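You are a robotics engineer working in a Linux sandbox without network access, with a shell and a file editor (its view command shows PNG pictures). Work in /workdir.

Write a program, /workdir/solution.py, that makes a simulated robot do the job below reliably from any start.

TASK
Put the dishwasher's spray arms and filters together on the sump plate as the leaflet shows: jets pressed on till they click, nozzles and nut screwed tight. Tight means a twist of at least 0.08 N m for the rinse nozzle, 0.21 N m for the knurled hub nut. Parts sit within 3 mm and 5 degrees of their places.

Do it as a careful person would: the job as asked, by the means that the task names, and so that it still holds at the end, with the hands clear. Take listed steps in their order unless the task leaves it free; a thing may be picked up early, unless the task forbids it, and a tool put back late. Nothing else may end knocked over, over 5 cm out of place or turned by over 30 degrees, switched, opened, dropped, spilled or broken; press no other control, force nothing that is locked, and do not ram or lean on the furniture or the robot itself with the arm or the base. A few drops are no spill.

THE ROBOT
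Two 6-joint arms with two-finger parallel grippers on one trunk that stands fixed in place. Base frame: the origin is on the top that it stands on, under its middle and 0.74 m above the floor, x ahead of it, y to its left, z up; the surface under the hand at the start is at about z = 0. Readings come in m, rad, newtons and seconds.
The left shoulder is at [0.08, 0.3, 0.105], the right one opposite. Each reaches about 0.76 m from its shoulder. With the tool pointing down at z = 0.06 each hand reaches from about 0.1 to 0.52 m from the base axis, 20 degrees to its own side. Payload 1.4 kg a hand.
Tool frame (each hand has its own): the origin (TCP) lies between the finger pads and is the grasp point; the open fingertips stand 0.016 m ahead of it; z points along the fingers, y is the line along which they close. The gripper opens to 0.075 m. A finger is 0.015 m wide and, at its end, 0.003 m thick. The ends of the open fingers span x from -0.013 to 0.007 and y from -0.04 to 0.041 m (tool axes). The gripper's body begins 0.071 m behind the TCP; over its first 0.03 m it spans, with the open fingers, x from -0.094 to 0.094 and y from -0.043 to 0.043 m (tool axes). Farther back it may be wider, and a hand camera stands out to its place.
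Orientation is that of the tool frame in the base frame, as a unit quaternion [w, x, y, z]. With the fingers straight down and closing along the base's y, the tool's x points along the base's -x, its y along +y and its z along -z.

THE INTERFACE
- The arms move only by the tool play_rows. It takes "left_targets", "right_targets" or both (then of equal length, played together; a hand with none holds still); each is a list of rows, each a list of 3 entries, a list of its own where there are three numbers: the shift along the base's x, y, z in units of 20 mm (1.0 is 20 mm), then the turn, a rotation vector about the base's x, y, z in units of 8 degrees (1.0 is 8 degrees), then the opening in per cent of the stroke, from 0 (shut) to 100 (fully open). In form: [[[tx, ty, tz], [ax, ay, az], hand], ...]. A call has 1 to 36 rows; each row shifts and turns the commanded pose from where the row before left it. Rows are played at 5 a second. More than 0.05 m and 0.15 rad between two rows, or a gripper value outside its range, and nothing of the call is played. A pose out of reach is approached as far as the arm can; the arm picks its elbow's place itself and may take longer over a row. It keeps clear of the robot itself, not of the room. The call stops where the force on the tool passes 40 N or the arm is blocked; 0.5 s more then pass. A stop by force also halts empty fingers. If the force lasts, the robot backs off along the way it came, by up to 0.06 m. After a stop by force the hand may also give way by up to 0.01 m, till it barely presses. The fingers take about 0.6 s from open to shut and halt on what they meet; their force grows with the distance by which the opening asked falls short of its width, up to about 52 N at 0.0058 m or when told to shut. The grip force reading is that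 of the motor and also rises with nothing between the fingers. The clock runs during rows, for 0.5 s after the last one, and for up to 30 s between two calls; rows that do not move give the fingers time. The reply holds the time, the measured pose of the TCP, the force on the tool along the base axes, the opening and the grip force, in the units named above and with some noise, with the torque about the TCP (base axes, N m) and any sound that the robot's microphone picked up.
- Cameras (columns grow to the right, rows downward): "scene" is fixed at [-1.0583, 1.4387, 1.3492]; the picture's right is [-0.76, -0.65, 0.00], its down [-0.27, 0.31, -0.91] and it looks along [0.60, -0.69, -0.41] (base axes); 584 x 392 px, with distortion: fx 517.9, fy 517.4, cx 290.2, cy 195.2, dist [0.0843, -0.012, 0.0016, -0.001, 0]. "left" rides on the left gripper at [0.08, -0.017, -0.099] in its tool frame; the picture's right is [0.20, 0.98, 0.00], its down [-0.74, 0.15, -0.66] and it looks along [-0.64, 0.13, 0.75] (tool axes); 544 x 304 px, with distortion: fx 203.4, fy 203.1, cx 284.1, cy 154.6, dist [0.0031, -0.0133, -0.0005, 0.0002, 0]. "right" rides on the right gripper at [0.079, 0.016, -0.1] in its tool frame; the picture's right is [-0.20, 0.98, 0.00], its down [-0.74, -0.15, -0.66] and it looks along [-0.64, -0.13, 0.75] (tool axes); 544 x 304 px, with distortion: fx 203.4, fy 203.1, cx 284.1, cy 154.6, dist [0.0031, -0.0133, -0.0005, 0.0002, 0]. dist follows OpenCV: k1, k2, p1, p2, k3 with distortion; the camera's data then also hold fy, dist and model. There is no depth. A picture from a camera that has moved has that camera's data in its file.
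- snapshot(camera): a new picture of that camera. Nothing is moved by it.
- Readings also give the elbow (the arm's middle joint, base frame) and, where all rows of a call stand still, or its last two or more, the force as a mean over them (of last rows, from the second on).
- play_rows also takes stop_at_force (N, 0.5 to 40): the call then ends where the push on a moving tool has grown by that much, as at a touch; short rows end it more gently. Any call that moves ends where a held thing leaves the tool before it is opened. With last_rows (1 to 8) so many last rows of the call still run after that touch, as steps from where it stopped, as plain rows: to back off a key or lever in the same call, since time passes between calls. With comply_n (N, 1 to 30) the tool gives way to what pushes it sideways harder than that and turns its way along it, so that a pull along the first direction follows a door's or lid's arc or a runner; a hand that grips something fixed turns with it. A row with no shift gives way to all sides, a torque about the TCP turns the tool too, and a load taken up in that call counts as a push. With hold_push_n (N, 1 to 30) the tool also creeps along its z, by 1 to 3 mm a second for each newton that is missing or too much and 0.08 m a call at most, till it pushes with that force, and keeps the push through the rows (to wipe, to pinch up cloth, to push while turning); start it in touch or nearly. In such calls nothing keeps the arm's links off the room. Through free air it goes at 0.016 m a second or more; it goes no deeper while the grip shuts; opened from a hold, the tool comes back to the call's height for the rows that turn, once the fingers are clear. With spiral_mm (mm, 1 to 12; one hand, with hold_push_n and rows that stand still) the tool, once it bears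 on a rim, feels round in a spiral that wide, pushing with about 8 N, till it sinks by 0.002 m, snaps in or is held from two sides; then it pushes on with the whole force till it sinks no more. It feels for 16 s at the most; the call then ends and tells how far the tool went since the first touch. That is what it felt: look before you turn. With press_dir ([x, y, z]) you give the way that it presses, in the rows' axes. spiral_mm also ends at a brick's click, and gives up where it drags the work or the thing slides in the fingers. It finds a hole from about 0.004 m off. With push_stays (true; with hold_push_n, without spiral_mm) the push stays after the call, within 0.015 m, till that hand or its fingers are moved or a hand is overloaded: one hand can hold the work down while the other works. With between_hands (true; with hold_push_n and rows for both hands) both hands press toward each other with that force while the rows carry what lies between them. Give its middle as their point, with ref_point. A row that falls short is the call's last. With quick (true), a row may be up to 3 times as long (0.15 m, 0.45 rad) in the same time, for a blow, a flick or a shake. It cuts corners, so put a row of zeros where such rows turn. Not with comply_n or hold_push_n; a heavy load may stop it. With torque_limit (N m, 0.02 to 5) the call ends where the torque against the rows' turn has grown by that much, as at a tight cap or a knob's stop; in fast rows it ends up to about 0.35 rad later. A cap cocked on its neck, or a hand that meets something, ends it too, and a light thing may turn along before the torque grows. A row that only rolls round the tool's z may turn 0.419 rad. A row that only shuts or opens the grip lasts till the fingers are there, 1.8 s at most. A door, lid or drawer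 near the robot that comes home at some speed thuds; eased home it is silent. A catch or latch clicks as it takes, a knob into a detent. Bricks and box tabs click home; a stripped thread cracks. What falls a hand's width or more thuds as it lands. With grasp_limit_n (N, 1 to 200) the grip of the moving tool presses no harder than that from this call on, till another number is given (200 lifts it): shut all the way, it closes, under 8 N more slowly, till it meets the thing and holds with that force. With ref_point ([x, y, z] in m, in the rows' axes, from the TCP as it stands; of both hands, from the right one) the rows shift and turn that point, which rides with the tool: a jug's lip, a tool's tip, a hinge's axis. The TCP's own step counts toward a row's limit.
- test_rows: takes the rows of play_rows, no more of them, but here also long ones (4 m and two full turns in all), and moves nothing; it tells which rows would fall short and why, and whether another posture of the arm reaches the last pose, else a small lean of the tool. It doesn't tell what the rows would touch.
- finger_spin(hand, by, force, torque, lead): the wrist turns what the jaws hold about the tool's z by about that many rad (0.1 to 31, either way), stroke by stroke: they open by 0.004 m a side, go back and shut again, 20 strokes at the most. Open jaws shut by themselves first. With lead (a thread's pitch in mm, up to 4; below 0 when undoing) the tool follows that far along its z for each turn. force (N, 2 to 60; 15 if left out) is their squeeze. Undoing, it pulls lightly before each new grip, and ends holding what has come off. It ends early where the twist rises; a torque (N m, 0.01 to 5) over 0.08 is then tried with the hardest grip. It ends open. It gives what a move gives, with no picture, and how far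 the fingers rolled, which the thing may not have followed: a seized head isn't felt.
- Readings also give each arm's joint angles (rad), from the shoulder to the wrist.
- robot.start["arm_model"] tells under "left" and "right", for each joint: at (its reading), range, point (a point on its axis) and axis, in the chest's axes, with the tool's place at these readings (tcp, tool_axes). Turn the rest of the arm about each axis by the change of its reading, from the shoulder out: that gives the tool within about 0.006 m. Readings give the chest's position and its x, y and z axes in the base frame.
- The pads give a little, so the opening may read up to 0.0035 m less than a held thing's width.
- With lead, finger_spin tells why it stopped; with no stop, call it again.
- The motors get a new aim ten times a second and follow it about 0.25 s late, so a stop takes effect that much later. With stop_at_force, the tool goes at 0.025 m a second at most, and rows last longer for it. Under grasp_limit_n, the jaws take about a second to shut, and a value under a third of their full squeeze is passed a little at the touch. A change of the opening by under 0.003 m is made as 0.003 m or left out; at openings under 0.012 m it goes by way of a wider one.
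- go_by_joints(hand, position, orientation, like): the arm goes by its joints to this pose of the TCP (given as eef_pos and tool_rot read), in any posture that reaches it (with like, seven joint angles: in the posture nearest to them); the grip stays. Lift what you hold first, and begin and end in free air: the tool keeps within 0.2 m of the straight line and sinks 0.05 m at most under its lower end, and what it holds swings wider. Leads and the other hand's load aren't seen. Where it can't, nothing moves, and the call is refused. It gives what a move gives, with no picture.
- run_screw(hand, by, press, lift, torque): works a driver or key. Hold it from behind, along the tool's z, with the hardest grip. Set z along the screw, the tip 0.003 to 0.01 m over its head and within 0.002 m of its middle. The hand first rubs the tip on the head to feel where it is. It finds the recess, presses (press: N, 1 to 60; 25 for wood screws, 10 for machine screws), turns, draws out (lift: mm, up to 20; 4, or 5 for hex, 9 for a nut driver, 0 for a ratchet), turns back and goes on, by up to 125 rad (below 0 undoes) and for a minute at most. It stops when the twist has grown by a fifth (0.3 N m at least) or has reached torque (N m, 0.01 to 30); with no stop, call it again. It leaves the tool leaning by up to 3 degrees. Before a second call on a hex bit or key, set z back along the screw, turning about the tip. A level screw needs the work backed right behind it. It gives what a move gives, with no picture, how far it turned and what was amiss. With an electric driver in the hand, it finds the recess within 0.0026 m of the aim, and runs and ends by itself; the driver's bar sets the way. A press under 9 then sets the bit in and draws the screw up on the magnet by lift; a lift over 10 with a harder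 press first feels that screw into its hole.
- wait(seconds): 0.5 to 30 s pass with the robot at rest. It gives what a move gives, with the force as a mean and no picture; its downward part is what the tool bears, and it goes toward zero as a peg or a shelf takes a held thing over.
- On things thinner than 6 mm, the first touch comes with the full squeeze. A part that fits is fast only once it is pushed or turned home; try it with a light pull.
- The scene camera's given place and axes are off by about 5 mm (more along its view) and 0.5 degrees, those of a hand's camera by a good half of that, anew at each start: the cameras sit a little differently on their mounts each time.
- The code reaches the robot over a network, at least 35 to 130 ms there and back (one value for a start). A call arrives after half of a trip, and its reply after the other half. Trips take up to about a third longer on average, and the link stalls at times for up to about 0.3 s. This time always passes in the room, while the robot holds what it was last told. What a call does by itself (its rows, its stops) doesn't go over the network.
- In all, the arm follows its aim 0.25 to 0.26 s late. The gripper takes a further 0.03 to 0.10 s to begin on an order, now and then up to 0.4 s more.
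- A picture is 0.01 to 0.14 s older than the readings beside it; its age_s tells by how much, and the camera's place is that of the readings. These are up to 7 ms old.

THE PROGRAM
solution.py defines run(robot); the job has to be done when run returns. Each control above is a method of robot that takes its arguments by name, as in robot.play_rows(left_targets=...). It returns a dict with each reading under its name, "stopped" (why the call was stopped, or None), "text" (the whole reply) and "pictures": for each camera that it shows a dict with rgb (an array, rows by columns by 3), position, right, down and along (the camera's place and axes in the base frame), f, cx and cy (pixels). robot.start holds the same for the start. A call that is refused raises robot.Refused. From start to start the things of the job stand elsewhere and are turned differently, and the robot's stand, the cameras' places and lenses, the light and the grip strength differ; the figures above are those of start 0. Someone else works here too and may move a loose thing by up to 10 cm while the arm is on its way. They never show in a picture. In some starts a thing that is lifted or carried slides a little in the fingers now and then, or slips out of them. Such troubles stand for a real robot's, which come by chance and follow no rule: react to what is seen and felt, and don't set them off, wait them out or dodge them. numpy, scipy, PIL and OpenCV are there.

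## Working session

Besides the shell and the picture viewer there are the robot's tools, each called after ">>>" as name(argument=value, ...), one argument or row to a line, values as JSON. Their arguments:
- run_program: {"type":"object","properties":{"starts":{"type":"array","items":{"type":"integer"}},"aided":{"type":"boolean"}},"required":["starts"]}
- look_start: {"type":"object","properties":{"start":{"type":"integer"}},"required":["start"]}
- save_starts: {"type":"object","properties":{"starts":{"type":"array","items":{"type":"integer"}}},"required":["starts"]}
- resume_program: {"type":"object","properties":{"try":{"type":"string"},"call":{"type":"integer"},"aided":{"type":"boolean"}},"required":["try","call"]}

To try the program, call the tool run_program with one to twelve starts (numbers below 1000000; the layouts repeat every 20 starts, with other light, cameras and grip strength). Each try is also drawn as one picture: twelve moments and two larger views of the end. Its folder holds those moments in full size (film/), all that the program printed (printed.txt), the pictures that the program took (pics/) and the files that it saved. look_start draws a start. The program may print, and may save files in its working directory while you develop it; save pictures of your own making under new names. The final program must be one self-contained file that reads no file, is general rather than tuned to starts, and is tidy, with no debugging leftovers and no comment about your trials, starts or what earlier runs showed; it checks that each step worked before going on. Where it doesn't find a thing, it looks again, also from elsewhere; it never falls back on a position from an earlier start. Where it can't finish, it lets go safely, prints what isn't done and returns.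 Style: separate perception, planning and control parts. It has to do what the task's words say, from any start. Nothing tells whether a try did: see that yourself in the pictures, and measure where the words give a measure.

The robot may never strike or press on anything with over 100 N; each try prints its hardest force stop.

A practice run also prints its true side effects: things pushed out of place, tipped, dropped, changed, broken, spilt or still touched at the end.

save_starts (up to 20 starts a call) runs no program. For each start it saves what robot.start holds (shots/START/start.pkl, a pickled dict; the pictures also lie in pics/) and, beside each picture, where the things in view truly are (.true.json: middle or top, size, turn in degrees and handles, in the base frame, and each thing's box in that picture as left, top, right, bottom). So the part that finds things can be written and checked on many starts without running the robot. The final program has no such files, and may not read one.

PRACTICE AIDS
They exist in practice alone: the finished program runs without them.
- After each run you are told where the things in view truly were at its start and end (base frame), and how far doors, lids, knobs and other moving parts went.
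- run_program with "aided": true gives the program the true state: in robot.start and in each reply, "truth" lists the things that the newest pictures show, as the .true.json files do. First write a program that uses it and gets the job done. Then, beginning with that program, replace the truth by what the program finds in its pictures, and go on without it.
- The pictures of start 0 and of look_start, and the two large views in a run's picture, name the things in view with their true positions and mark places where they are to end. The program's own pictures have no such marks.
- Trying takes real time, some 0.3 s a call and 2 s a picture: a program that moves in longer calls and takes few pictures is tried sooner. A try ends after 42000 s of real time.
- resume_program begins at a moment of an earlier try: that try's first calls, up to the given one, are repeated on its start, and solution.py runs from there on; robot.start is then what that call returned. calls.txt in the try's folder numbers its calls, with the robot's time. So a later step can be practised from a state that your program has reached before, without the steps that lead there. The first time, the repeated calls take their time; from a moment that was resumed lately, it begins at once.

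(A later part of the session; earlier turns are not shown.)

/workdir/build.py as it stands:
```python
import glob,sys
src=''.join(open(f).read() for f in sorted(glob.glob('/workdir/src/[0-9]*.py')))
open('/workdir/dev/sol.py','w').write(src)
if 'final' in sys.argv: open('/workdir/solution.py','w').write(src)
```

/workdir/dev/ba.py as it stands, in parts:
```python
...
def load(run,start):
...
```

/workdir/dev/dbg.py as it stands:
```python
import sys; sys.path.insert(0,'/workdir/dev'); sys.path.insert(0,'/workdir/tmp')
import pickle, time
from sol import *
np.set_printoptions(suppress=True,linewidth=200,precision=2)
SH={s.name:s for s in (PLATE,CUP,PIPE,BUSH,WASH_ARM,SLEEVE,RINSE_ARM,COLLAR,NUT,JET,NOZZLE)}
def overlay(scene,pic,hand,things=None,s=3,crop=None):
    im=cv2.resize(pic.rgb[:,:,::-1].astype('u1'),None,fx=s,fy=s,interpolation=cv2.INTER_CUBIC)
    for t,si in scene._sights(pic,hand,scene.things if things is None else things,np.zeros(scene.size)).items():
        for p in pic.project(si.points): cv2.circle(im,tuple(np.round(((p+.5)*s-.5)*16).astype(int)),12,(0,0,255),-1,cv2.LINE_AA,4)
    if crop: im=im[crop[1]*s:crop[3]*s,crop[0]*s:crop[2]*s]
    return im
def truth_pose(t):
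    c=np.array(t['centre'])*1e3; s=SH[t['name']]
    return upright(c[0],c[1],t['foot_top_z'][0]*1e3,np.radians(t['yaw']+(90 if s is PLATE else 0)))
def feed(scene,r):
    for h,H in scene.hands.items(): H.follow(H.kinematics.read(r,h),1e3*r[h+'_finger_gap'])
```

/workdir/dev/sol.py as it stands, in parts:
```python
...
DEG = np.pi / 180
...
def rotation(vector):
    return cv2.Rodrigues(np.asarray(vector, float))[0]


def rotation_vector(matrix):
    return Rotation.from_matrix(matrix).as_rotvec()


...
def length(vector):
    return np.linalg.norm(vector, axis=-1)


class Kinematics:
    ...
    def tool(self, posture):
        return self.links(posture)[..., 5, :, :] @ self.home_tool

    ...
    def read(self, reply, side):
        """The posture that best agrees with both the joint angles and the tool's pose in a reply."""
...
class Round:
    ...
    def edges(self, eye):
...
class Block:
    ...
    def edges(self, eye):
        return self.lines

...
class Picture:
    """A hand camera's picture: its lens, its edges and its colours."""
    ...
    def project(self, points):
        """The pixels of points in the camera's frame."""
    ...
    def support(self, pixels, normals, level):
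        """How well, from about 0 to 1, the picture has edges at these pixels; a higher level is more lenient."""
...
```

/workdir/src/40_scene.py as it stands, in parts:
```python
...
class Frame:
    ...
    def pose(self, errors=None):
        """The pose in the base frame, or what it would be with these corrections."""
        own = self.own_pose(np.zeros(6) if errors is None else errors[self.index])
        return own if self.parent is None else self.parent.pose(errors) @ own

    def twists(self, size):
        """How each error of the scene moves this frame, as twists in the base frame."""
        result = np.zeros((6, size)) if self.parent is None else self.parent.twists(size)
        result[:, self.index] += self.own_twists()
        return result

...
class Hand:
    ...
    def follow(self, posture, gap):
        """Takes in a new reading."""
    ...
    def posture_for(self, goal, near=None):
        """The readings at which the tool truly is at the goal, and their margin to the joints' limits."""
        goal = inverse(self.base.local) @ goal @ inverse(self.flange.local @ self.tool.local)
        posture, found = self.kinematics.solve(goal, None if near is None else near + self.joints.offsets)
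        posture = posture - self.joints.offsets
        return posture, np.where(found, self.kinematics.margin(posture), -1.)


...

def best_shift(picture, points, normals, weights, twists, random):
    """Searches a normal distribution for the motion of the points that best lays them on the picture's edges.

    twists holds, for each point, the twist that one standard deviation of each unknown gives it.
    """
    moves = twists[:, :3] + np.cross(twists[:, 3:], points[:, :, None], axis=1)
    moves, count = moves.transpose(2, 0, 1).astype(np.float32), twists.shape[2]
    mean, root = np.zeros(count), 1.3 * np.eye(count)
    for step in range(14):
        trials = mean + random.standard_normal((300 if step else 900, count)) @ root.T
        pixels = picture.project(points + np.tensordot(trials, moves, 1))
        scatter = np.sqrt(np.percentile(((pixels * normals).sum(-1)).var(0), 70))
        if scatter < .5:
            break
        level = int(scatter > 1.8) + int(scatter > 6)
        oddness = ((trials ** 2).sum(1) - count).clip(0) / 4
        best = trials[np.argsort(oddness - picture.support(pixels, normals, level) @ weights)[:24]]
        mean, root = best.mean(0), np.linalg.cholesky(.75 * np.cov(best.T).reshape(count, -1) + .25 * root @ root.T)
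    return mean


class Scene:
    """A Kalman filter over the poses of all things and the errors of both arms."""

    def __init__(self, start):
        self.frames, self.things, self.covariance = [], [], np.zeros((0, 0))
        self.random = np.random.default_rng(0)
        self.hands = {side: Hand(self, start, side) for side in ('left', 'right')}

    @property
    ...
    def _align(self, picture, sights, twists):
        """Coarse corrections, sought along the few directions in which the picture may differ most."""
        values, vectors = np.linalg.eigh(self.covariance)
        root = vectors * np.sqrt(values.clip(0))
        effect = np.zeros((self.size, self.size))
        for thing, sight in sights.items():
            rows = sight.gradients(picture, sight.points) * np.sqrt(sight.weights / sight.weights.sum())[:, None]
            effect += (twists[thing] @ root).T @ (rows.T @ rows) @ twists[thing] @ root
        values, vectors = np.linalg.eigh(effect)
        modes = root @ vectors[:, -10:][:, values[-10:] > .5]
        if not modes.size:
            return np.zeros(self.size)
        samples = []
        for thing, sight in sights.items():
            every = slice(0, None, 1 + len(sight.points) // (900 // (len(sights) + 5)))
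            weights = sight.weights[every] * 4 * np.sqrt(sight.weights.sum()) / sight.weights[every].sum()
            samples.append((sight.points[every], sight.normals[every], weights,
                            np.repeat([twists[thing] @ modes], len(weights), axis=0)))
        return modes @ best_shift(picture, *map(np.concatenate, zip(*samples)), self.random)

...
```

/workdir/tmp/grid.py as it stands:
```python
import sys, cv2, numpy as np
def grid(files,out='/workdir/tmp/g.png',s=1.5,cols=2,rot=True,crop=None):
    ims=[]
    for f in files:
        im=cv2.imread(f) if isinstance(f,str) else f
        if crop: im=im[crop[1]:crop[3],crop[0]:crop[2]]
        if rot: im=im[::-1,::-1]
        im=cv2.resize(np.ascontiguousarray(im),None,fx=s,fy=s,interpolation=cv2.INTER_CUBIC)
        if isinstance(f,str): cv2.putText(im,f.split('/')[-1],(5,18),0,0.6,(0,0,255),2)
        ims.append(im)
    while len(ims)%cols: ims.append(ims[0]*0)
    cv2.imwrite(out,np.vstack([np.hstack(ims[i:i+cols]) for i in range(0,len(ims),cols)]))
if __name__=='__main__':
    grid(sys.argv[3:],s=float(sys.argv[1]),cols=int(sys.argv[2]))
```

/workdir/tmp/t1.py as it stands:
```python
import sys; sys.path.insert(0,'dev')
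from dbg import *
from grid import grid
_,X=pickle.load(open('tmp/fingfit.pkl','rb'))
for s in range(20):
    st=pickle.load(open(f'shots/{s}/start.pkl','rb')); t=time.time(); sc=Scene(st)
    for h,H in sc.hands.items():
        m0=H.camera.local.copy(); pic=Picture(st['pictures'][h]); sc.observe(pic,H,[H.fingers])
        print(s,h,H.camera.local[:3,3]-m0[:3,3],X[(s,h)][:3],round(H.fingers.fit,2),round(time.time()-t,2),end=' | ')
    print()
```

View /workdir/tmp/g.png

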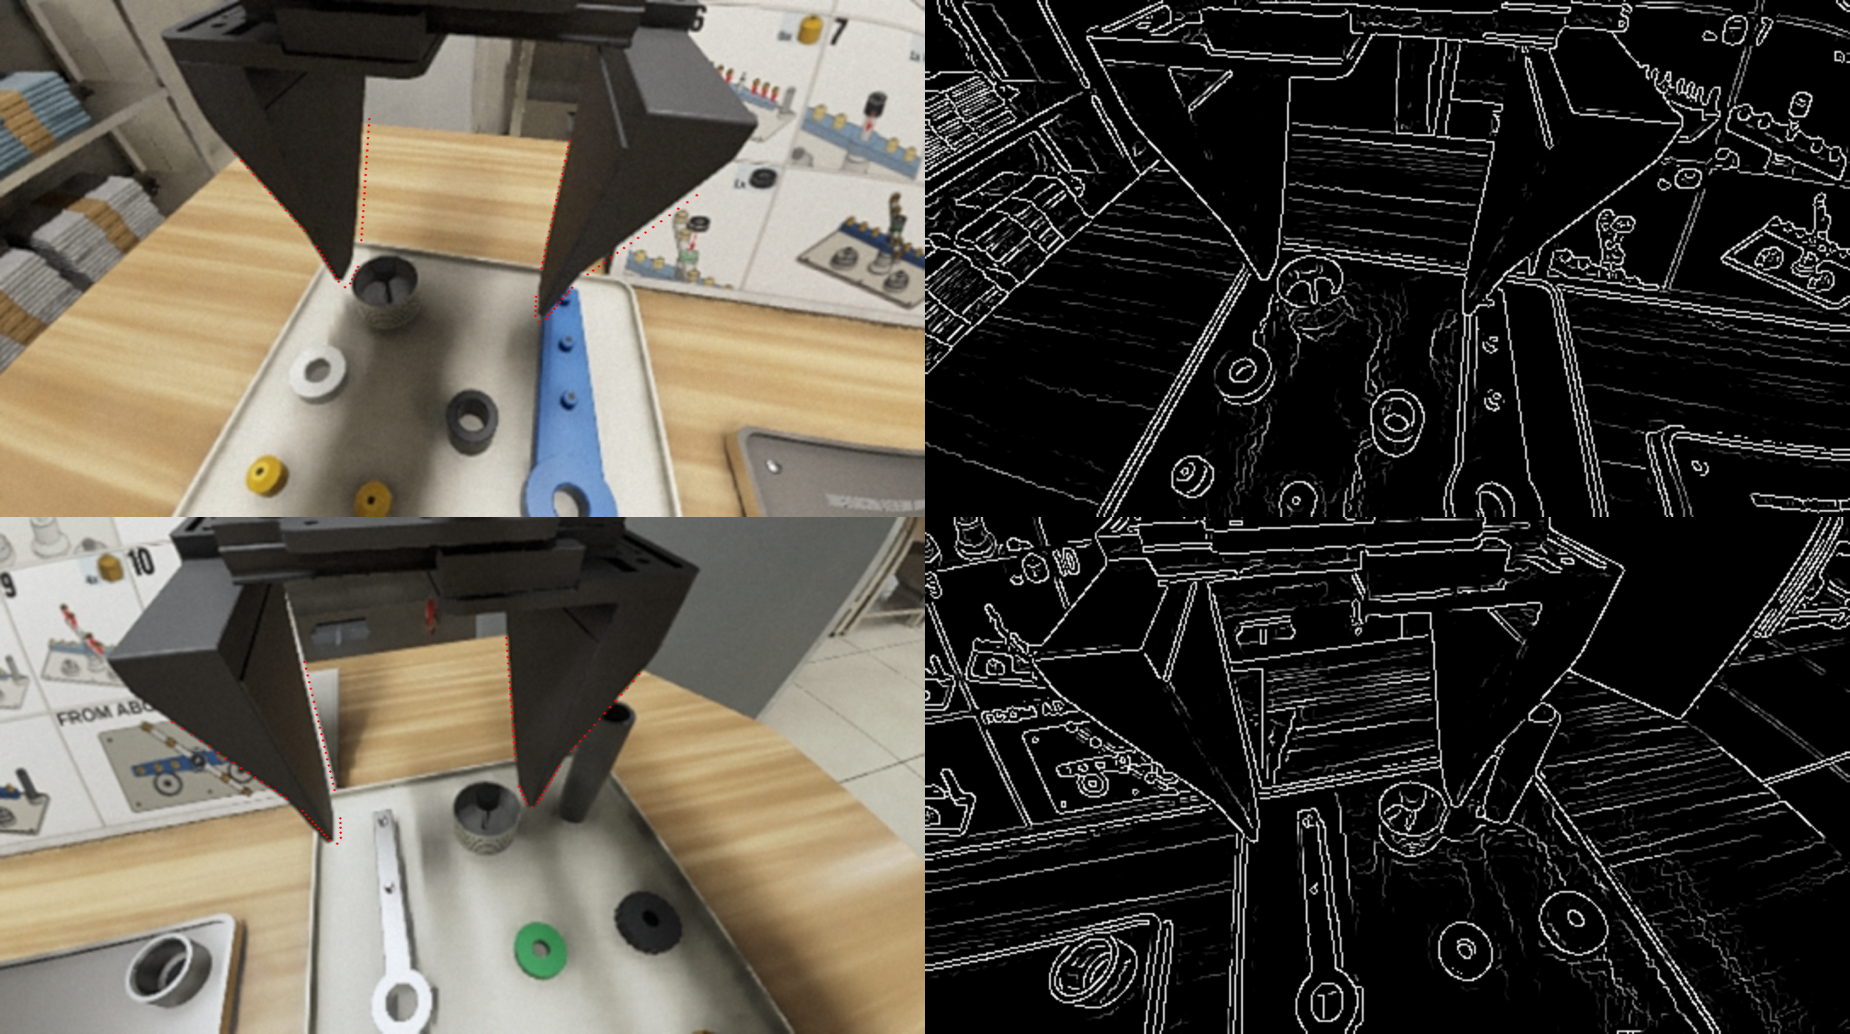

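```bash
cd /workdir; python3 - <<'E'
s=open('/workdir/src/40_scene.py').read()
a=s.index("def best_shift"); b=s.index("class Scene")
s=s[:a]+'''def best_shift(picture, points, normals, weights, twists, scales, random):
    """Searches a normal distribution for the motion of the points that best lays them on the picture's edges.

    One standard deviation of each unknown gives each point a twist, and moves it by about `scales` pixels.
    """
    moves = (twists[:, :3] + np.cross(twists[:, 3:], points[:, :, None], axis=1)).transpose(2, 0, 1)

    def scores(trials, level):
        pixels = picture.project(points + np.tensordot(trials, moves, 1))
        return picture.support(pixels, normals, level) @ weights - (trials ** 2).sum(-1) / 4

    effort = np.clip(np.log(np.prod(np.maximum(scales, 1))) / 5, .25, 1.5)
    trials = 1.3 * random.standard_normal((int(1500 * effort), len(scales)))
    trials = trials[np.argsort(-scores(trials, 1 + int(length(scales) > 12)))]
    for step, level, keep in ((3, 1, 48), (2, 1, 36), (1.4, 1, 24), (1.4, 1, 16), (1, 0, 12), (.7, 0, 6), (.5, 0, 4)):
        trials = trials[:int(np.ceil(keep * effort)), None]
        tries = random.standard_normal((len(trials), int(100 / keep ** .5), len(scales)))
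        tries *= np.minimum(step / scales, .6) * (random.random(tries.shape) < 2.5 / len(scales))
        trials = np.concatenate([trials, trials + tries], axis=1)
        score = scores(trials, level)
        trials = trials[np.arange(len(trials)), score.argmax(1)][np.argsort(-score.max(1))]
    return trials[0]


'''+s[b:]
s=s.replace("""        modes = root @ vectors[:, -10:][:, values[-10:] > .5]
        if not modes.size:
            return np.zeros(self.size)
""","""        large = np.flatnonzero(values > .7)[-10:]
        if not len(large):
            return np.zeros(self.size)
        modes, scales = root @ vectors[:, large], np.sqrt(values[large])
""").replace("zip(*samples)), self.random)","zip(*samples)), scales, self.random)")
s=s.replace("""            effect += (twists[thing] @ root).T @ (rows.T @ rows) @ twists[thing] @ root
        values, vectors = np.linalg.eigh(effect)
""","""            effect += (twists[thing] @ root).T @ (rows.T @ rows) @ twists[thing] @ root
        values, vectors = np.linalg.eigh(effect / np.sqrt(max(len(sights), 1)))
""")
open('/workdir/src/40_scene.py','w').write(s)
E
python3 build.py; python3 tmp/t1.py | cut -c1-170
```

```text
0 left [-4.76 -0.86  0.62] [-4.87 -0.63  0.61] 0.77 0.22 | 0 right [ 6.2   1.35 -3.26] [ 6.52  1.01 -2.88] 0.71 0.41 | 
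1 left [0.72 0.3  0.87] [-0.73 -0.32  7.51] 0.35 0.23 | 1 right [-0.36 -2.68  4.39] [ 0.23 -3.42  5.02] 0.62 0.41 | 
2 left [ 2.45 -0.09  4.58] [ 2.27 -0.2   4.5 ] 0.77 0.21 | 2 right [ 0.66  3.14 -2.2 ] [ 0.62  2.47 -2.52] 0.7 0.39 | 
3 left [ 1.16 -0.09 -1.34] [ 1.35  0.13 -1.06] 0.75 0.2 | 3 right [-1.   -2.79  4.85] [-0.84 -2.95  5.23] 0.68 0.38 | 
4 left [3.05 1.32 1.73] [2.9  1.17 1.65] 0.74 0.2 | 4 right [-1.29  0.9   2.03] [-0.97 -0.06  2.01] 0.6 0.38 | 
5 left [0.6  4.39 3.59] [0.28 3.86 3.65] 0.76 0.2 | 5 right [-2.31 -3.64 -0.92] [-3.19 -4.66  3.39] 0.5 0.37 | 
6 left [ 1.4  -2.13  2.58] [ 1.48 -2.74  2.52] 0.76 0.19 | 6 right [0.38 0.75 2.91] [0.78 0.47 3.22] 0.7 0.37 | 
7 left [-3.73 -0.15  6.19] [-3.67 -0.45  6.78] 0.73 0.2 | 7 right [-2.37 -0.39 -1.33] [-2.21 -1.17 -1.05] 0.67 0.38 | 
8 left [0.01 0.67 4.31] [-0.94  0.78  6.93] 0.52 0.2 | 8 right [-4.12  1.9   1.95] [-4.42  1.32  1.78] 0.74 0.37 | 
9 left [2.   1.96 1.1 ] [1.78 0.97 1.42] 0.73 0.22 | 9 right [0.04 2.78 1.27] [-0.2   2.35  1.18] 0.66 0.4 | 
10 left [ 1.5  -0.26  0.04] [ 1.67 -0.33  0.33] 0.78 0.2 | 10 right [ 1.71  1.13 -1.8 ] [ 1.56  0.91 -1.6 ] 0.71 0.39 | 
11 left [-1.37  2.33  2.94] [-1.6   1.61  3.31] 0.78 0.21 | 11 right [-3.12  0.03  0.57] [-2.78 -1.05  0.67] 0.74 0.39 | 
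12 left [0.01 2.74 3.15] [-0.22  2.23  3.04] 0.75 0.2 | 12 right [-0.39  0.23  0.24] [-0.16 -0.64  0.36] 0.72 0.39 | 
13 left [-2.33 -1.95  1.81] [-2.56 -2.25  1.77] 0.78 0.21 | 13 right [-3.   -0.65  0.74] [-2.92 -1.38  0.36] 0.63 0.39 | 
14 left [2.45 0.37 1.05] [2.49 0.44 0.86] 0.76 0.22 | 14 right [-2.57  0.62  5.07] [-2.61 -0.19  5.09] 0.66 0.4 | 
15 left [-2.52  2.18  5.4 ] [-2.39  2.47  5.49] 0.76 0.21 | 15 right [-0.06  1.47  2.18] [0.62 0.71 2.04] 0.58 0.41 | 
16 left [ 2.31  1.53 -0.63] [ 2.1   0.3  -0.77] 0.76 0.24 | 16 right [ 2.59 -1.98 -0.7 ] [ 3.19 -3.21 -0.29] 0.63 0.44 | 
17 left [ 4.1  -0.52  1.44] [ 4.17 -0.28  1.37] 0.75 0.21 | 17 right [ 0.64 -2.11 -3.18] [ 0.9  -3.41 -3.37] 0.77 0.55 | 
18 left [ 2.38 -0.76  3.57] [ 2.34 -0.99  3.36] 0.76 0.23 | 18 right [-0.7  -1.62  1.21] [-0.21 -2.    1.18] 0.6 0.45 | 
19 left [1.78 1.65 2.13] [1.41 1.07 2.07] 0.74 0.28 | 19 right [-0.55  3.54  4.19] [-0.1   2.45  4.36] 0.63 0.47 | 
```

```bash
cd /workdir; python3 - <<'E'
s=open('/workdir/src/40_scene.py').read()
s=s.replace("""        large = np.flatnonzero(values > .7)[-10:]
        if not len(large):
""","""        large = np.flatnonzero(values > .12)[-10:]
        if values[-1] < .4:
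""")
open('/workdir/src/40_scene.py','w').write(s)
E
python3 build.py; python3 tmp/t1.py | cut -c1-170 | awk '{print}' | grep -E "^(1|5|7|8|15) "
```

```text
1 left [-0.78 -0.48  7.36] [-0.73 -0.32  7.51] 0.75 0.22 | 1 right [-0.23 -2.95  4.62] [ 0.23 -3.42  5.02] 0.65 0.46 | 
5 left [0.59 4.37 3.61] [0.28 3.86 3.65] 0.77 0.25 | 5 right [-3.29 -4.25  3.22] [-3.19 -4.66  3.39] 0.7 0.43 | 
7 left [-3.78 -0.14  6.33] [-3.67 -0.45  6.78] 0.75 0.33 | 7 right [-2.37 -0.39 -1.34] [-2.21 -1.17 -1.05] 0.67 0.58 | 
8 left [-0.93  0.71  6.79] [-0.94  0.78  6.93] 0.74 0.25 | 8 right [-4.12  1.89  1.96] [-4.42  1.32  1.78] 0.74 0.63 | 
15 left [-2.52  2.18  5.42] [-2.39  2.47  5.49] 0.76 0.22 | 15 right [-0.06  1.45  2.19] [0.62 0.71 2.04] 0.58 0.41 | 
```

```bash
cd /workdir; df -h /workdir | tail -1; du -sh runs/*; cat runs/006_start3/pics/047_right.json | head -c 700; cat > src/70_control.py <<'E'


# ======================================================================== control

class Link:
    """The robot's interface. Every reading that comes back is passed on to the scene."""

    def __init__(self, robot, scene):
        self.robot, self.scene, self.reply, self.clicks = robot, scene, None, 0
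        self._take(robot.start)

    def _take(self, reply):
        self.reply = reply
        for side, hand in self.scene.hands.items():
            hand.follow(hand.kinematics.read(reply, side), 1000 * reply[side + '_finger_gap'])

    def call(self, name, **arguments):
        self._take(getattr(self.robot, name)(**arguments))
        return self.reply

    def picture(self, side):
        return Picture(self.robot.snapshot(camera=side)['pictures'][side])


class Arm:
    """Commands one arm in joint space, leading each joint by as much as its friction holds it back."""

    FRICTION = np.array([4.5, 9, 8, 5, 4, 5]) / 1000

    def __init__(self, link, side):
        self.link, self.side, self.hand = link, side, link.scene.hands[side]
        self.kinematics = self.hand.kinematics
        self.command, self.opening = self.posture, 100.
        self.bias, self.friction = np.zeros(6), self.FRICTION.copy()

    @property
    def posture(self):
        return self.hand.joints.posture

    def play(self, commands, **options):
        """Plays one row for each commanded posture."""
        for first in range(0, len(commands), 36):
            tools = self.kinematics.tool(np.array([self.command, *commands[first:first + 36]]))
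            rows = [[((b[:3, 3] - a[:3, 3]) / 20).tolist(),
                     (rotation_vector(b[:3, :3] @ a[:3, :3].T) / (8 * DEG)).tolist(), self.opening]
                    for a, b in zip(tools, tools[1:])]
            self.command = commands[first:first + 36][-1]
            reply = self.link.call('play_rows', **{self.side + '_targets': rows}, **options)
        return reply

    def steps(self, start, end, stride=30.):
        """Postures from start to end, close enough together for rows."""
        tools = self.kinematics.tool(np.linspace(start, end, 9))
        shift = length(np.diff(tools[:, :3, 3], axis=0)).max() * 8
        turn = length(rotation_vector(tools[1:, :3, :3] @ np.swapaxes(tools[:-1, :3, :3], 1, 2))).max() * 8
        return list(np.linspace(start, end, int(max(shift / stride, turn / .13)) + 2)[1:])

    def travel(self, *postures, stride=30.):
        """Passes through the postures and eases into the last."""
        commands = [self.command]
        for posture in postures:
            way = np.tanh((posture - commands[-1]) / .02)
            commands += self.steps(commands[-1], posture + self.bias + way * self.friction, stride)
        last, before = commands.pop(), commands[-1]
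        return self.play(commands[1:] + [before + share * (last - before) for share in (.6, .9, 1, 1)])
E
cat >> dev/dbg.py <<'E'
class Rec:
    def __init__(s,robot):
        s.robot=robot; s.start=robot.start; s.log=[('start',{},s.strip(robot.start))]; s.Refused=robot.Refused
    def strip(s,r):
        r=dict(r); r['pictures']={k:{a:b for a,b in v.items() if a!='rgb'} for k,v in r.get('pictures',{}).items()}; return r
    def __getattr__(s,n):
        def f(**k):
            r=getattr(s.robot,n)(**k); s.log.append((n,k,s.strip(r))); return r
        return f
    def save(s): pickle.dump(s.log,open('log.pkl','wb'))
def load_log(run):
    import glob
    d=glob.glob(f'/workdir/runs/{int(run):03d}_*')[0]; log=pickle.load(open(d+'/log.pkl','rb'))
    return d,log
def with_rgb(d,log,i,off=0):
    r=dict(log[i][2]); r['pictures']={h:{**p,'rgb':cv2.imread(f'{d}/pics/{i+off:03d}_{h}.png')[:,:,::-1]} for h,p in r['pictures'].items()}; return r
def tool_pose(place,heading=0.,lean=0.):
    return pose(rotation([0,0,heading])@rotation([0,-lean,0])@np.diag([-1.,1,-1]),place)
E
python3 build.py; cat > solution.py <<'E'
import sys; sys.path.insert(0,'/workdir/dev')
from dbg import *
def run(robot):
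    rec=Rec(robot); sc=Scene(rec.start); link=Link(rec,sc); rng=np.random.default_rng(1); data=[]
    try:
        for side,sg in (('left',1),('right',-1)):
            A=Arm(link,side)
            def go(p,h,l,snap=True):
                q,m=A.hand.posture_for(tool_pose(p,h*DEG,l*DEG)); 
                if m<0: print('unreach',p,m); return
                q0=A.posture; A.travel(q); data.append((side,'big',q0,A.command,A.posture))
                if snap: link.picture(side)
            go((260,300*sg,175),0,15)
            go((320,300*sg,160),-35*sg,5)
            go((300,320*sg,175),25*sg,25)
            go((230,170*sg,185),-35*sg,15)
            go((300,120*sg,190),-60*sg,20)
            go((330,250*sg,130),-10*sg,0,False)
            q=A.posture.copy(); way=np.ones(6)
            for i in range(14):
                way*=np.where(rng.random(6)<.35,-1,1)
                q0=A.posture; c=A.posture+way*(A.friction+rng.uniform(0,.008,6)); A.play([c]); data.append((side,'small',q0,A.command,A.posture))
            go((260,320*sg,175),0,15,False)
    finally: rec.save(); pickle.dump(data,open('fr.pkl','wb'))
E
```

```text
/dev/vda        252G  2.0G   80G   3% /
848K	runs/002_start1
19M	runs/003_start1
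12M	runs/004_start1
44M	runs/005_start1
38M	runs/006_start3
{"position": [0.2013, -0.2303, 0.1669], "right": [-0.9776, 0.1982, 0.0715], "down": [0.1591, 0.4718, 0.8672], "along": [0.1381, 0.8591, -0.4928], "f": 203.4, "cx": 284.1, "cy": 154.6, "fy": 203.1, "dist": [0.0031, -0.0133, -0.0005, 0.0002, 0], "model": "radial", "age_s": 0.037}
```

>>> run_program(
  starts=[0,1,2,4,6,10,17,13],
  aided=true,
)

```text
start 0: the program ran to its end; ended at 60 s after 52 calls; force stops 0; side effects: none; picture: runs/007_start0/film.png
truly, at the start (base frame, m): sump plate middle [0.335, -0.058, 0.07], turned -91.0 degrees; filter cup middle [0.45, 0.295, 0.025], turned -90.0 degrees; filter cup middle [0.445, -0.385, 0.025], turned -90.0 degrees; overflow pipe middle [0.445, -0.452, 0.051], turned -90.0 degrees; bearing bush middle [0.388, 0.318, 0.01], turned -90.0 degrees; wash arm middle [0.35, 0.178, 0.017], turned 0.0 degrees; spacer sleeve middle [0.388, 0.258, 0.016], turned -90.0 degrees; rinse arm middle [0.35, -0.315, 0.015], turned 0.0 degrees; top collar middle [0.36, -0.392, 0.008], turned -90.0 degrees; knurled hub nut middle [0.36, -0.454, 0.012], turned -90.0 degrees; wash jet middle [0.288, 0.32, 0.013], turned -90.0 degrees; wash jet middle [0.334, 0.32, 0.013], turned -90.0 degrees; wash jet middle [0.334, 0.265, 0.013], turned -90.0 degrees; rinse nozzle middle [0.245, -0.392, 0.013], turned -90.0 degrees; rinse nozzle middle [0.245, -0.452, 0.013], turned -90.0 degrees; rinse nozzle middle [0.3, -0.392, 0.013], turned -90.0 degrees
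truly, at the end (base frame, m): sump plate middle [0.335, -0.058, 0.07], turned -91.0 degrees; filter cup middle [0.45, 0.295, 0.025], turned -90.0 degrees; filter cup middle [0.445, -0.385, 0.025], turned -90.0 degrees; overflow pipe middle [0.445, -0.452, 0.051], turned -90.0 degrees; bearing bush middle [0.388, 0.318, 0.01], turned -90.0 degrees; wash arm middle [0.35, 0.178, 0.017], turned 0.0 degrees; spacer sleeve middle [0.388, 0.258, 0.016], turned -90.0 degrees; rinse arm middle [0.35, -0.315, 0.015], turned 0.0 degrees; top collar middle [0.36, -0.392, 0.008], turned -90.0 degrees; knurled hub nut middle [0.36, -0.454, 0.012], turned -90.0 degrees; rinse nozzle middle [0.245, -0.392, 0.013], turned -90.0 degrees; rinse nozzle middle [0.245, -0.452, 0.013], turned -90.0 degrees; rinse nozzle middle [0.3, -0.392, 0.013], turned -90.0 degrees; rinse nozzle middle [0.3, -0.452, 0.013], turned -90.0 degrees; rinse parts tray middle [0.35, -0.38, 0.009], turned -90.0 degrees; wash parts tray middle [0.35, 0.24, 0.006], turned -90.0 degrees

start 1: the program ran to its end; ended at 59 s after 52 calls; force stops 0; side effects: none; picture: runs/007_start1/film.png
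truly, at the start (base frame, m): sump plate middle [0.32, -0.02, 0.07], turned -90.0 degrees; filter cup middle [0.45, 0.345, 0.025], turned -90.0 degrees; filter cup middle [0.445, -0.335, 0.025], turned -90.0 degrees; overflow pipe middle [0.445, -0.402, 0.051], turned -90.0 degrees; bearing bush middle [0.388, 0.368, 0.01], turned -90.0 degrees; wash arm middle [0.35, 0.228, 0.017], turned 0.0 degrees; spacer sleeve middle [0.377, 0.276, 0.016], turned 1.0 degrees; rinse arm middle [0.35, -0.265, 0.015], turned 0.0 degrees; top collar middle [0.342, -0.317, 0.008], turned -54.0 degrees; knurled hub nut middle [0.36, -0.404, 0.012], turned -90.0 degrees; wash jet middle [0.242, 0.37, 0.013], turned -90.0 degrees; wash jet middle [0.242, 0.315, 0.013], turned -90.0 degrees; wash jet middle [0.288, 0.37, 0.013], turned -90.0 degrees; wash jet middle [0.288, 0.315, 0.013], turned -90.0 degrees; wash jet middle [0.334, 0.37, 0.013], turned -90.0 degrees; wash jet middle [0.334, 0.315, 0.013], turned -90.0 degrees
truly, at the end (base frame, m): sump plate middle [0.32, -0.02, 0.07], turned -90.0 degrees; filter cup middle [0.45, 0.345, 0.025], turned -90.0 degrees; filter cup middle [0.445, -0.335, 0.025], turned -90.0 degrees; overflow pipe middle [0.445, -0.402, 0.051], turned -90.0 degrees; bearing bush middle [0.388, 0.368, 0.01], turned -90.0 degrees; wash arm middle [0.35, 0.228, 0.017], turned 0.0 degrees; spacer sleeve middle [0.377, 0.276, 0.016], turned 1.0 degrees; rinse arm middle [0.35, -0.265, 0.015], turned 0.0 degrees; top collar middle [0.342, -0.317, 0.008], turned -54.0 degrees; knurled hub nut middle [0.36, -0.404, 0.012], turned -90.0 degrees; wash jet middle [0.242, 0.37, 0.013], turned -90.0 degrees; wash jet middle [0.242, 0.315, 0.013], turned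 -90.0 degrees; wash jet middle [0.288, 0.37, 0.013], turned -90.0 degrees; wash jet middle [0.288, 0.315, 0.013], turned -90.0 degrees; wash jet middle [0.334, 0.37, 0.013], turned -90.0 degrees; wash jet middle [0.334, 0.315, 0.013], turned -90.0 degrees

start 2: the program ran to its end; ended at 56 s after 52 calls; force stops 0; side effects: none; picture: runs/007_start2/film.png
truly, at the start (base frame, m): sump plate middle [0.338, -0.08, 0.07], turned -95.0 degrees; filter cup middle [0.45, 0.295, 0.025], turned -90.0 degrees; filter cup middle [0.445, -0.385, 0.025], turned -90.0 degrees; overflow pipe middle [0.445, -0.452, 0.051], turned -90.0 degrees; bearing bush middle [0.388, 0.318, 0.01], turned -90.0 degrees; wash arm middle [0.35, 0.178, 0.017], turned 0.0 degrees; spacer sleeve middle [0.31, 0.223, 0.016], turned 85.0 degrees; rinse arm middle [0.35, -0.315, 0.015], turned 0.0 degrees; top collar middle [0.353, -0.372, 0.008], turned -25.0 degrees; knurled hub nut middle [0.36, -0.454, 0.012], turned -90.0 degrees; wash jet middle [0.242, 0.32, 0.013], turned -90.0 degrees; wash jet middle [0.242, 0.265, 0.013], turned -90.0 degrees; wash jet middle [0.288, 0.32, 0.013], turned -90.0 degrees; wash jet middle [0.288, 0.265, 0.013], turned -90.0 degrees; wash jet middle [0.334, 0.32, 0.013], turned -90.0 degrees; wash jet middle [0.339, 0.289, 0.013], turned 82.0 degrees
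truly, at the end (base frame, m): sump plate middle [0.338, -0.08, 0.07], turned -95.0 degrees; filter cup middle [0.45, 0.295, 0.025], turned -90.0 degrees; filter cup middle [0.445, -0.385, 0.025], turned -90.0 degrees; overflow pipe middle [0.445, -0.452, 0.051], turned -90.0 degrees; bearing bush middle [0.388, 0.318, 0.01], turned -90.0 degrees; wash arm middle [0.35, 0.178, 0.017], turned 0.0 degrees; spacer sleeve middle [0.31, 0.223, 0.016], turned 85.0 degrees; rinse arm middle [0.35, -0.315, 0.015], turned 0.0 degrees; top collar middle [0.353, -0.372, 0.008], turned -25.0 degrees; knurled hub nut middle [0.36, -0.454, 0.012], turned -90.0 degrees; wash jet middle [0.242, 0.32, 0.013], turned -90.0 degrees; wash jet middle [0.242, 0.265, 0.013], turned -90.0 degrees; wash jet middle [0.288, 0.32, 0.013], turned -90.0 degrees; wash jet middle [0.288, 0.265, 0.013], turned -90.0 degrees; wash jet middle [0.334, 0.32, 0.013], turned -90.0 degrees; wash jet middle [0.339, 0.289, 0.013], turned 82.0 degrees

start 4: the program ran to its end; ended at 58 s after 52 calls; force stops 0; side effects: none; picture: runs/007_start4/film.png
truly, at the start (base frame, m): sump plate middle [0.326, -0.013, 0.07], turned -91.0 degrees; filter cup middle [0.45, 0.345, 0.025], turned -90.0 degrees; filter cup middle [0.445, -0.335, 0.025], turned -90.0 degrees; overflow pipe middle [0.445, -0.402, 0.051], turned -90.0 degrees; bearing bush middle [0.388, 0.368, 0.01], turned -90.0 degrees; wash arm middle [0.35, 0.228, 0.017], turned 0.0 degrees; spacer sleeve middle [0.388, 0.308, 0.016], turned -90.0 degrees; rinse arm middle [0.35, -0.265, 0.015], turned 0.0 degrees; top collar middle [0.36, -0.342, 0.008], turned -90.0 degrees; knurled hub nut middle [0.36, -0.404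, 0.012], turned -90.0 degrees; wash jet middle [0.242, 0.37, 0.013], turned -90.0 degrees; wash jet middle [0.242, 0.315, 0.013], turned -90.0 degrees; wash jet middle [0.288, 0.37, 0.013], turned -90.0 degrees; wash jet middle [0.288, 0.315, 0.013], turned -90.0 degrees; wash jet middle [0.334, 0.37, 0.013], turned -90.0 degrees; wash jet middle [0.303, 0.274, 0.013], turned 51.0 degrees
truly, at the end (base frame, m): sump plate middle [0.326, -0.013, 0.07], turned -91.0 degrees; filter cup middle [0.45, 0.345, 0.025], turned -90.0 degrees; filter cup middle [0.445, -0.335, 0.025], turned -90.0 degrees; overflow pipe middle [0.445, -0.402, 0.051], turned -90.0 degrees; bearing bush middle [0.388, 0.368, 0.01], turned -90.0 degrees; wash arm middle [0.35, 0.228, 0.017], turned 0.0 degrees; spacer sleeve middle [0.388, 0.308, 0.016], turned -90.0 degrees; rinse arm middle [0.35, -0.265, 0.015], turned 0.0 degrees; top collar middle [0.36, -0.342, 0.008], turned -90.0 degrees; knurled hub nut middle [0.36, -0.404, 0.012], turned -90.0 degrees; wash jet middle [0.242, 0.37, 0.013], turned -90.0 degrees; wash jet middle [0.242, 0.315, 0.013], turned -90.0 degrees; wash jet middle [0.288, 0.37, 0.013], turned -90.0 degrees; wash jet middle [0.288, 0.315, 0.013], turned -90.0 degrees; wash jet middle [0.334, 0.37, 0.013], turned -90.0 degrees; wash jet middle [0.303, 0.274, 0.013], turned 51.0 degrees

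start 6: the program ran to its end; ended at 61 s after 52 calls; force stops 0; side effects: none; picture: runs/007_start6/film.png
truly, at the start (base frame, m): sump plate middle [0.335, 0.023, 0.07], turned -91.0 degrees; filter cup middle [0.45, 0.395, 0.025], turned -90.0 degrees; filter cup middle [0.445, -0.285, 0.025], turned -90.0 degrees; overflow pipe middle [0.445, -0.352, 0.051], turned -90.0 degrees; bearing bush middle [0.388, 0.418, 0.01], turned -90.0 degrees; wash arm middle [0.35, 0.278, 0.017], turned 0.0 degrees; spacer sleeve middle [0.388, 0.358, 0.016], turned -90.0 degrees; rinse arm middle [0.35, -0.215, 0.015], turned 0.0 degrees; top collar middle [0.36, -0.292, 0.008], turned -90.0 degrees; knurled hub nut middle [0.36, -0.354, 0.012], turned -90.0 degrees; wash jet middle [0.242, 0.42, 0.013], turned -90.0 degrees; wash jet middle [0.242, 0.365, 0.013], turned -90.0 degrees; wash jet middle [0.288, 0.42, 0.013], turned -90.0 degrees; wash jet middle [0.288, 0.365, 0.013], turned -90.0 degrees; wash jet middle [0.334, 0.42, 0.013], turned -90.0 degrees; wash jet middle [0.334, 0.365, 0.013], turned -90.0 degrees
truly, at the end (base frame, m): sump plate middle [0.335, 0.023, 0.07], turned -91.0 degrees; filter cup middle [0.45, 0.395, 0.025], turned -90.0 degrees; filter cup middle [0.445, -0.285, 0.025], turned -90.0 degrees; overflow pipe middle [0.445, -0.352, 0.051], turned -90.0 degrees; bearing bush middle [0.388, 0.418, 0.01], turned -90.0 degrees; wash arm middle [0.35, 0.278, 0.017], turned 0.0 degrees; spacer sleeve middle [0.388, 0.358, 0.016], turned -90.0 degrees; rinse arm middle [0.35, -0.215, 0.015], turned 0.0 degrees; top collar middle [0.36, -0.292, 0.008], turned -90.0 degrees; knurled hub nut middle [0.36, -0.354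, 0.012], turned -90.0 degrees; wash jet middle [0.242, 0.42, 0.013], turned -90.0 degrees; wash jet middle [0.242, 0.365, 0.013], turned -90.0 degrees; wash jet middle [0.288, 0.42, 0.013], turned -90.0 degrees; wash jet middle [0.288, 0.365, 0.013], turned -90.0 degrees; wash jet middle [0.334, 0.42, 0.013], turned -90.0 degrees; wash jet middle [0.334, 0.365, 0.013], turned -90.0 degrees

start 10: the program ran to its end; ended at 59 s after 52 calls; force stops 0; side effects: none; picture: runs/007_start10/film.png
truly, at the start (base frame, m): sump plate middle [0.286, -0.155, 0.07], turned -92.0 degrees; filter cup middle [0.411, 0.202, 0.025], turned -91.0 degrees; filter cup middle [0.392, -0.478, 0.025], turned -91.0 degrees; overflow pipe middle [0.39, -0.545, 0.051], turned -91.0 degrees; bearing bush middle [0.349, 0.226, 0.01], turned -91.0 degrees; wash arm middle [0.308, 0.087, 0.017], turned -1.0 degrees; spacer sleeve middle [0.344, 0.147, 0.016], turned -76.0 degrees; rinse arm middle [0.298, -0.406, 0.015], turned -1.0 degrees; top collar middle [0.337, -0.501, 0.008], turned -174.0 degrees; knurled hub nut middle [0.305, -0.545, 0.012], turned -91.0 degrees; wash jet middle [0.203, 0.231, 0.013], turned -91.0 degrees; wash jet middle [0.202, 0.176, 0.013], turned -91.0 degrees; wash jet middle [0.249, 0.23, 0.013], turned -91.0 degrees; wash jet middle [0.248, 0.175, 0.013], turned -91.0 degrees; wash jet middle [0.295, 0.229, 0.013], turned -91.0 degrees; wash jet middle [0.294, 0.174, 0.013], turned -91.0 degrees
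truly, at the end (base frame, m): sump plate middle [0.286, -0.155, 0.07], turned -92.0 degrees; filter cup middle [0.411, 0.202, 0.025], turned -91.0 degrees; filter cup middle [0.392, -0.478, 0.025], turned -91.0 degrees; overflow pipe middle [0.39, -0.545, 0.051], turned -91.0 degrees; bearing bush middle [0.349, 0.226, 0.01], turned -91.0 degrees; wash arm middle [0.308, 0.087, 0.017], turned -1.0 degrees; spacer sleeve middle [0.344, 0.147, 0.016], turned -76.0 degrees; rinse arm middle [0.298, -0.406, 0.015], turned -1.0 degrees; top collar middle [0.337, -0.501, 0.008], turned -174.0 degrees; knurled hub nut middle [0.305, -0.545, 0.012], turned -91.0 degrees; wash jet middle [0.203, 0.231, 0.013], turned -91.0 degrees; wash jet middle [0.202, 0.176, 0.013], turned -91.0 degrees; wash jet middle [0.249, 0.23, 0.013], turned -91.0 degrees; wash jet middle [0.248, 0.175, 0.013], turned -91.0 degrees; wash jet middle [0.295, 0.229, 0.013], turned -91.0 degrees; wash jet middle [0.294, 0.174, 0.013], turned -91.0 degrees

start 17: the program ran to its end; ended at 60 s after 52 calls; force stops 0; side effects: none; picture: runs/007_start17/film.png
truly, at the start (base frame, m): sump plate middle [0.337, -0.11, 0.07], turned -89.0 degrees; filter cup middle [0.453, 0.251, 0.025], turned -90.0 degrees; filter cup middle [0.445, -0.429, 0.025], turned -90.0 degrees; overflow pipe middle [0.445, -0.496, 0.051], turned -90.0 degrees; bearing bush middle [0.391, 0.274, 0.01], turned -90.0 degrees; wash arm middle [0.352, 0.135, 0.017], turned 0.0 degrees; spacer sleeve middle [0.391, 0.214, 0.016], turned -90.0 degrees; rinse arm middle [0.35, -0.358, 0.015], turned 0.0 degrees; top collar middle [0.36, -0.435, 0.008], turned -90.0 degrees; knurled hub nut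 middle [0.36, -0.497, 0.012], turned -90.0 degrees; wash jet middle [0.245, 0.277, 0.013], turned -90.0 degrees; wash jet middle [0.291, 0.277, 0.013], turned -90.0 degrees; wash jet middle [0.337, 0.277, 0.013], turned -90.0 degrees; wash jet middle [0.361, 0.178, 0.013], turned -60.0 degrees; rinse nozzle middle [0.245, -0.435, 0.013], turned -90.0 degrees; rinse nozzle middle [0.245, -0.495, 0.013], turned -90.0 degrees
truly, at the end (base frame, m): sump plate middle [0.337, -0.11, 0.07], turned -89.0 degrees; filter cup middle [0.453, 0.251, 0.025], turned -90.0 degrees; filter cup middle [0.445, -0.429, 0.025], turned -90.0 degrees; overflow pipe middle [0.445, -0.496, 0.051], turned -90.0 degrees; bearing bush middle [0.391, 0.274, 0.01], turned -90.0 degrees; wash arm middle [0.352, 0.135, 0.017], turned 0.0 degrees; spacer sleeve middle [0.391, 0.214, 0.016], turned -90.0 degrees; rinse arm middle [0.35, -0.358, 0.015], turned 0.0 degrees; top collar middle [0.36, -0.435, 0.008], turned -90.0 degrees; knurled hub nut middle [0.36, -0.497, 0.012], turned -90.0 degrees; wash jet middle [0.245, 0.277, 0.013], turned -90.0 degrees; wash jet middle [0.244, 0.222, 0.013], turned -90.0 degrees; wash jet middle [0.291, 0.277, 0.013], turned -90.0 degrees; wash jet middle [0.29, 0.222, 0.013], turned -90.0 degrees; wash jet middle [0.337, 0.277, 0.013], turned -90.0 degrees; wash jet middle [0.361, 0.178, 0.013], turned -60.0 degrees

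start 13: the program ran to its end; ended at 57 s after 52 calls; force stops 0; side effects: none; picture: runs/007_start13/film.png
truly, at the start (base frame, m): sump plate middle [0.331, -0.035, 0.07], turned -90.0 degrees; filter cup middle [0.45, 0.345, 0.025], turned -90.0 degrees; filter cup middle [0.445, -0.335, 0.025], turned -90.0 degrees; overflow pipe middle [0.445, -0.402, 0.051], turned -90.0 degrees; bearing bush middle [0.388, 0.368, 0.01], turned -90.0 degrees; wash arm middle [0.35, 0.228, 0.017], turned 0.0 degrees; spacer sleeve middle [0.388, 0.308, 0.016], turned -90.0 degrees; rinse arm middle [0.35, -0.265, 0.015], turned 0.0 degrees; top collar middle [0.352, -0.352, 0.008], turned 150.0 degrees; knurled hub nut middle [0.36, -0.404, 0.012], turned -90.0 degrees; wash jet middle [0.242, 0.37, 0.013], turned -90.0 degrees; wash jet middle [0.242, 0.315, 0.013], turned -90.0 degrees; wash jet middle [0.288, 0.37, 0.013], turned -90.0 degrees; wash jet middle [0.288, 0.315, 0.013], turned -90.0 degrees; wash jet middle [0.334, 0.37, 0.013], turned -90.0 degrees; wash jet middle [0.334, 0.315, 0.013], turned -90.0 degrees
truly, at the end (base frame, m): sump plate middle [0.331, -0.035, 0.07], turned -90.0 degrees; filter cup middle [0.45, 0.345, 0.025], turned -90.0 degrees; filter cup middle [0.445, -0.335, 0.025], turned -90.0 degrees; overflow pipe middle [0.445, -0.402, 0.051], turned -90.0 degrees; bearing bush middle [0.388, 0.368, 0.01], turned -90.0 degrees; wash arm middle [0.35, 0.228, 0.017], turned 0.0 degrees; spacer sleeve middle [0.388, 0.308, 0.016], turned -90.0 degrees; rinse arm middle [0.35, -0.265, 0.015], turned 0.0 degrees; top collar middle [0.352, -0.352, 0.008], turned 150.0 degrees; knurled hub nut middle [0.36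, -0.404, 0.012], turned -90.0 degrees; wash jet middle [0.242, 0.37, 0.013], turned -90.0 degrees; wash jet middle [0.242, 0.315, 0.013], turned -90.0 degrees; wash jet middle [0.288, 0.37, 0.013], turned -90.0 degrees; wash jet middle [0.288, 0.315, 0.013], turned -90.0 degrees; wash jet middle [0.334, 0.37, 0.013], turned -90.0 degrees; wash jet middle [0.334, 0.315, 0.013], turned -90.0 degrees
```

```bash
cd /workdir; ls runs/007_start0/pics | tr '\n' ' '; head -12 runs/007_start0/calls.txt | tr '\n' ';'; echo; cat > tmp/fr.py <<'E'
import pickle,glob,numpy as np
np.set_printoptions(suppress=True,linewidth=200,precision=1)
for d in sorted(glob.glob('runs/007_*')):
    D=pickle.load(open(d+'/fr.pkl','rb'))
    for side in ('left','right'):
        S=[x for x in D if x[0]==side and x[1]=='small']; mv=np.array([x[4]-x[2] for x in S])*1e3; lag=np.array([x[3]-x[4] for x in S])*1e3
        b=[];f=[];r=[];n=[]
        for j in range(6):
            m=np.abs(mv[:,j])>1.3; A=np.c_[np.ones(m.sum()),np.sign(mv[m,j])]; x=np.linalg.lstsq(A,lag[m,j],rcond=None)[0]; b.append(x[0]); f.append(x[1]); r.append((lag[m,j]-A@x).std()); n.append(m.sum())
        print(d[9:],side[0],'b',np.array(b),'f',np.array(f),'res',np.array(r),np.array(n))
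D=pickle.load(open('runs/007_start1/fr.pkl','rb'))
for x in D:
    if x[1]=='big': print(x[0][0],'move',(x[4]-x[2])*1e3,'lag',(x[3]-x[4])*1e3)
E
python3 tmp/fr.py
```

```text
000_left.json 000_left.png 000_right.json 000_right.png 000_scene.json 000_scene.png 002_left.json 002_left.png 004_left.json 004_left.png 007_left.json 007_left.png 010_left.json 010_left.png 012_left.json 012_left.png 034_right.json 034_right.png 036_right.json 036_right.png 039_right.json 039_right.png 041_right.json 041_right.png 044_right.json 044_right.png 1 2.4 s play_rows;2 2.5 s snapshot;3 4.9 s play_rows;4 5.0 s snapshot;5 8.0 s play_rows;6 8.1 s snapshot;7 11.2 s play_rows;8 11.2 s snapshot;9 13.3 s play_rows;10 13.3 s snapshot;11 16.2 s play_rows;12 17.0 s play_rows;
start0 l b [ 1.7 -2.   0.2  0.2  0.8  0.1] f [3.2 7.1 5.9 1.8 4.7 4.5] res [2.  2.3 3.  1.9 1.4 2.7] [14 13 10 13 12 14]
start0 r b [ 2.2 -0.9 -2.9  0.7 -0.7  2. ] f [2.8 9.3 6.2 3.  4.6 2.8] res [1.7 2.2 2.7 3.4 1.8 1.9] [12 12 14 14 12 13]
start1 l b [ 0.8 -2.6 -0.9 -0.6 -1.3  0.9] f [3.5 8.2 7.1 2.9 3.9 3. ] res [1.7 1.2 2.4 1.6 1.5 2.5] [13 12 10 13  9 14]
start1 r b [-0.5 -2.3 -0.2 -0.8  0.2 -0.6] f [2.9 8.8 6.1 2.  2.4 2.9] res [1.3 1.3 2.8 2.6 1.7 2.7] [11 11 12 14 13 13]
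start10 l b [ 1.4 -2.1 -1.   0.6  0.6  1.5] f [3.1 8.3 5.7 4.3 3.7 3.7] res [1.  1.9 2.4 1.8 1.  1.9] [13  9 13 14 13 13]
start10 r b [ 2.3 -0.5 -3.3  1.8  1.1  3.7] f [1.8 7.8 6.  4.  3.5 1.6] res [1.1 2.7 2.9 3.7 1.4 2.4] [13 11 12 13 13 11]
start13 l b [ 1.1  0.8 -2.7  0.7  0.4  1.4] f [3.6 7.1 5.1 3.6 4.3 3. ] res [1.7 5.7 3.2 2.2 1.4 2.6] [13 13 11 13 10 14]
start13 r b [-0.1 -0.4  0.2 -2.4 -0.3  1.1] f [2.8 8.3 5.3 2.9 3.9 2.7] res [1.9 2.4 3.8 3.  2.9 2.3] [11  9 12 14 13 12]
start17 l b [-0.  -1.7 -1.  -0.1 -0.7 -0.2] f [3.6 8.6 6.3 3.5 3.7 2. ] res [1.4 2.2 3.1 2.6 1.4 1.8] [12 11 14 14 13 14]
start17 r b [-0.1 -1.2 -1.6  0.3 -0.3  0.1] f [2.9 8.6 5.7 2.4 4.5 3.3] res [1.3 1.6 1.6 1.3 1.3 2. ] [13 10 13 14 13 12]
start2 l b [ 0.8 -1.5  0.4 -0.7  0.1  1. ] f [3.7 7.6 6.8 3.3 3.3 4. ] res [1.4 2.6 2.  1.3 3.7 2.1] [14 12 14 14 14 14]
start2 r b [ 1.2 -0.3 -0.9 -0.4 -0.3  2. ] f [2.9 7.5 6.1 3.7 4.1 3. ] res [1.6 1.9 3.1 3.  0.8 3.3] [12 11 12 14 12 13]
start4 l b [ 1.  -0.5 -0.2 -0.8 -0.6  0.5] f [2.9 8.2 4.7 2.3 3.9 4.5] res [1.2 1.9 1.8 2.2 1.3 2.4] [14 10 10 14 12 14]
start4 r b [ 1.6 -2.4 -1.5  1.5 -0.2  0.7] f [1.6 6.4 6.7 3.1 3.8 3.7] res [2.9 3.4 3.3 1.9 1.9 1.6] [13 14 14 14 13 11]
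start6 l b [ 1.8 -2.5  0.8 -0.4  0.7  0.1] f [2.6 7.1 6.2 2.  5.1 4. ] res [1.6 2.1 1.8 2.2 1.6 1.6] [14  8 13 14 11 12]
start6 r b [ 1.2 -1.8  1.8 -0.6 -0.1  1.2] f [3.4 8.2 4.9 4.1 3.2 2.1] res [1.3 3.  2.7 2.3 2.2 3.8] [12 13 10 13 12 10]
l move [  -9.  -772.5  570.3  -86.3    3.2  -10.8] lag [ 0.7 -2.2  4.9 -2.2  3.3 -0.1]
l move [  69.5  365.5 -242.6   77.3  -41.6 -540.4] lag [ -4.    8.2 -10.3   1.7  -5.9 -12.9]
l move [-102.5 -353.4  260.  -241.   209.7  909.2] lag [-3.  -8.4  8.8 -9.1  4.5  6.6]
l move [ 691.2   58.4 -101.   189.2 -152.  -327.1] lag [  1.4   6.4 -10.6   4.5  -7.   -4.1]
l move [ -38.5  256.3 -235.5  -79.2 -156.3 -448.5] lag [ 0.2  5.2 -5.5 -9.4 -3.1  1.4]
l move [-435.9  181.5   55.6   87.9  144.1  417.8] lag [-4.3  7.6  0.1  3.6  2.3  3.2]
l move [-264.2 -523.6  199.4  -38.   -40.1 -128.6] lag [-4.4 -5.4  6.8 -0.6 -5.7 -5.8]
r move [ -11.9 -776.2  588.3 -102.     7.8  -10.1] lag [  1.  -12.7  15.9  -9.1  -1.6   1.3]
r move [  58.5  351.  -229.    66.9  -49.3 -549.2] lag [  8.2  12.3 -13.    5.4  -3.   -2.7]
r move [ -92.1 -352.8  256.9 -237.6  214.2  918.5] lag [-1.6 -5.2  9.4 -9.   2.8  7.2]
r move [ 685.    63.8 -101.4  187.2 -157.1 -328.5] lag [ 9.   4.4 -9.7  6.7 -3.6 -2.1]
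r move [ -25.5  252.3 -234.1  -79.3 -147.4 -438.9] lag [-5.   7.1 -6.3 -7.  -8.5 -6. ]
r move [-442.9  186.6   48.5   91.1  136.8  406.6] lag [-2.7  4.3  6.6  2.8  4.2  7. ]
r move [-268.5 -535.9  238.7   -7.4  -22.6 -120.6] lag [-4.8 -5.2  5.3 -1.3 -9.1 -4. ]
```

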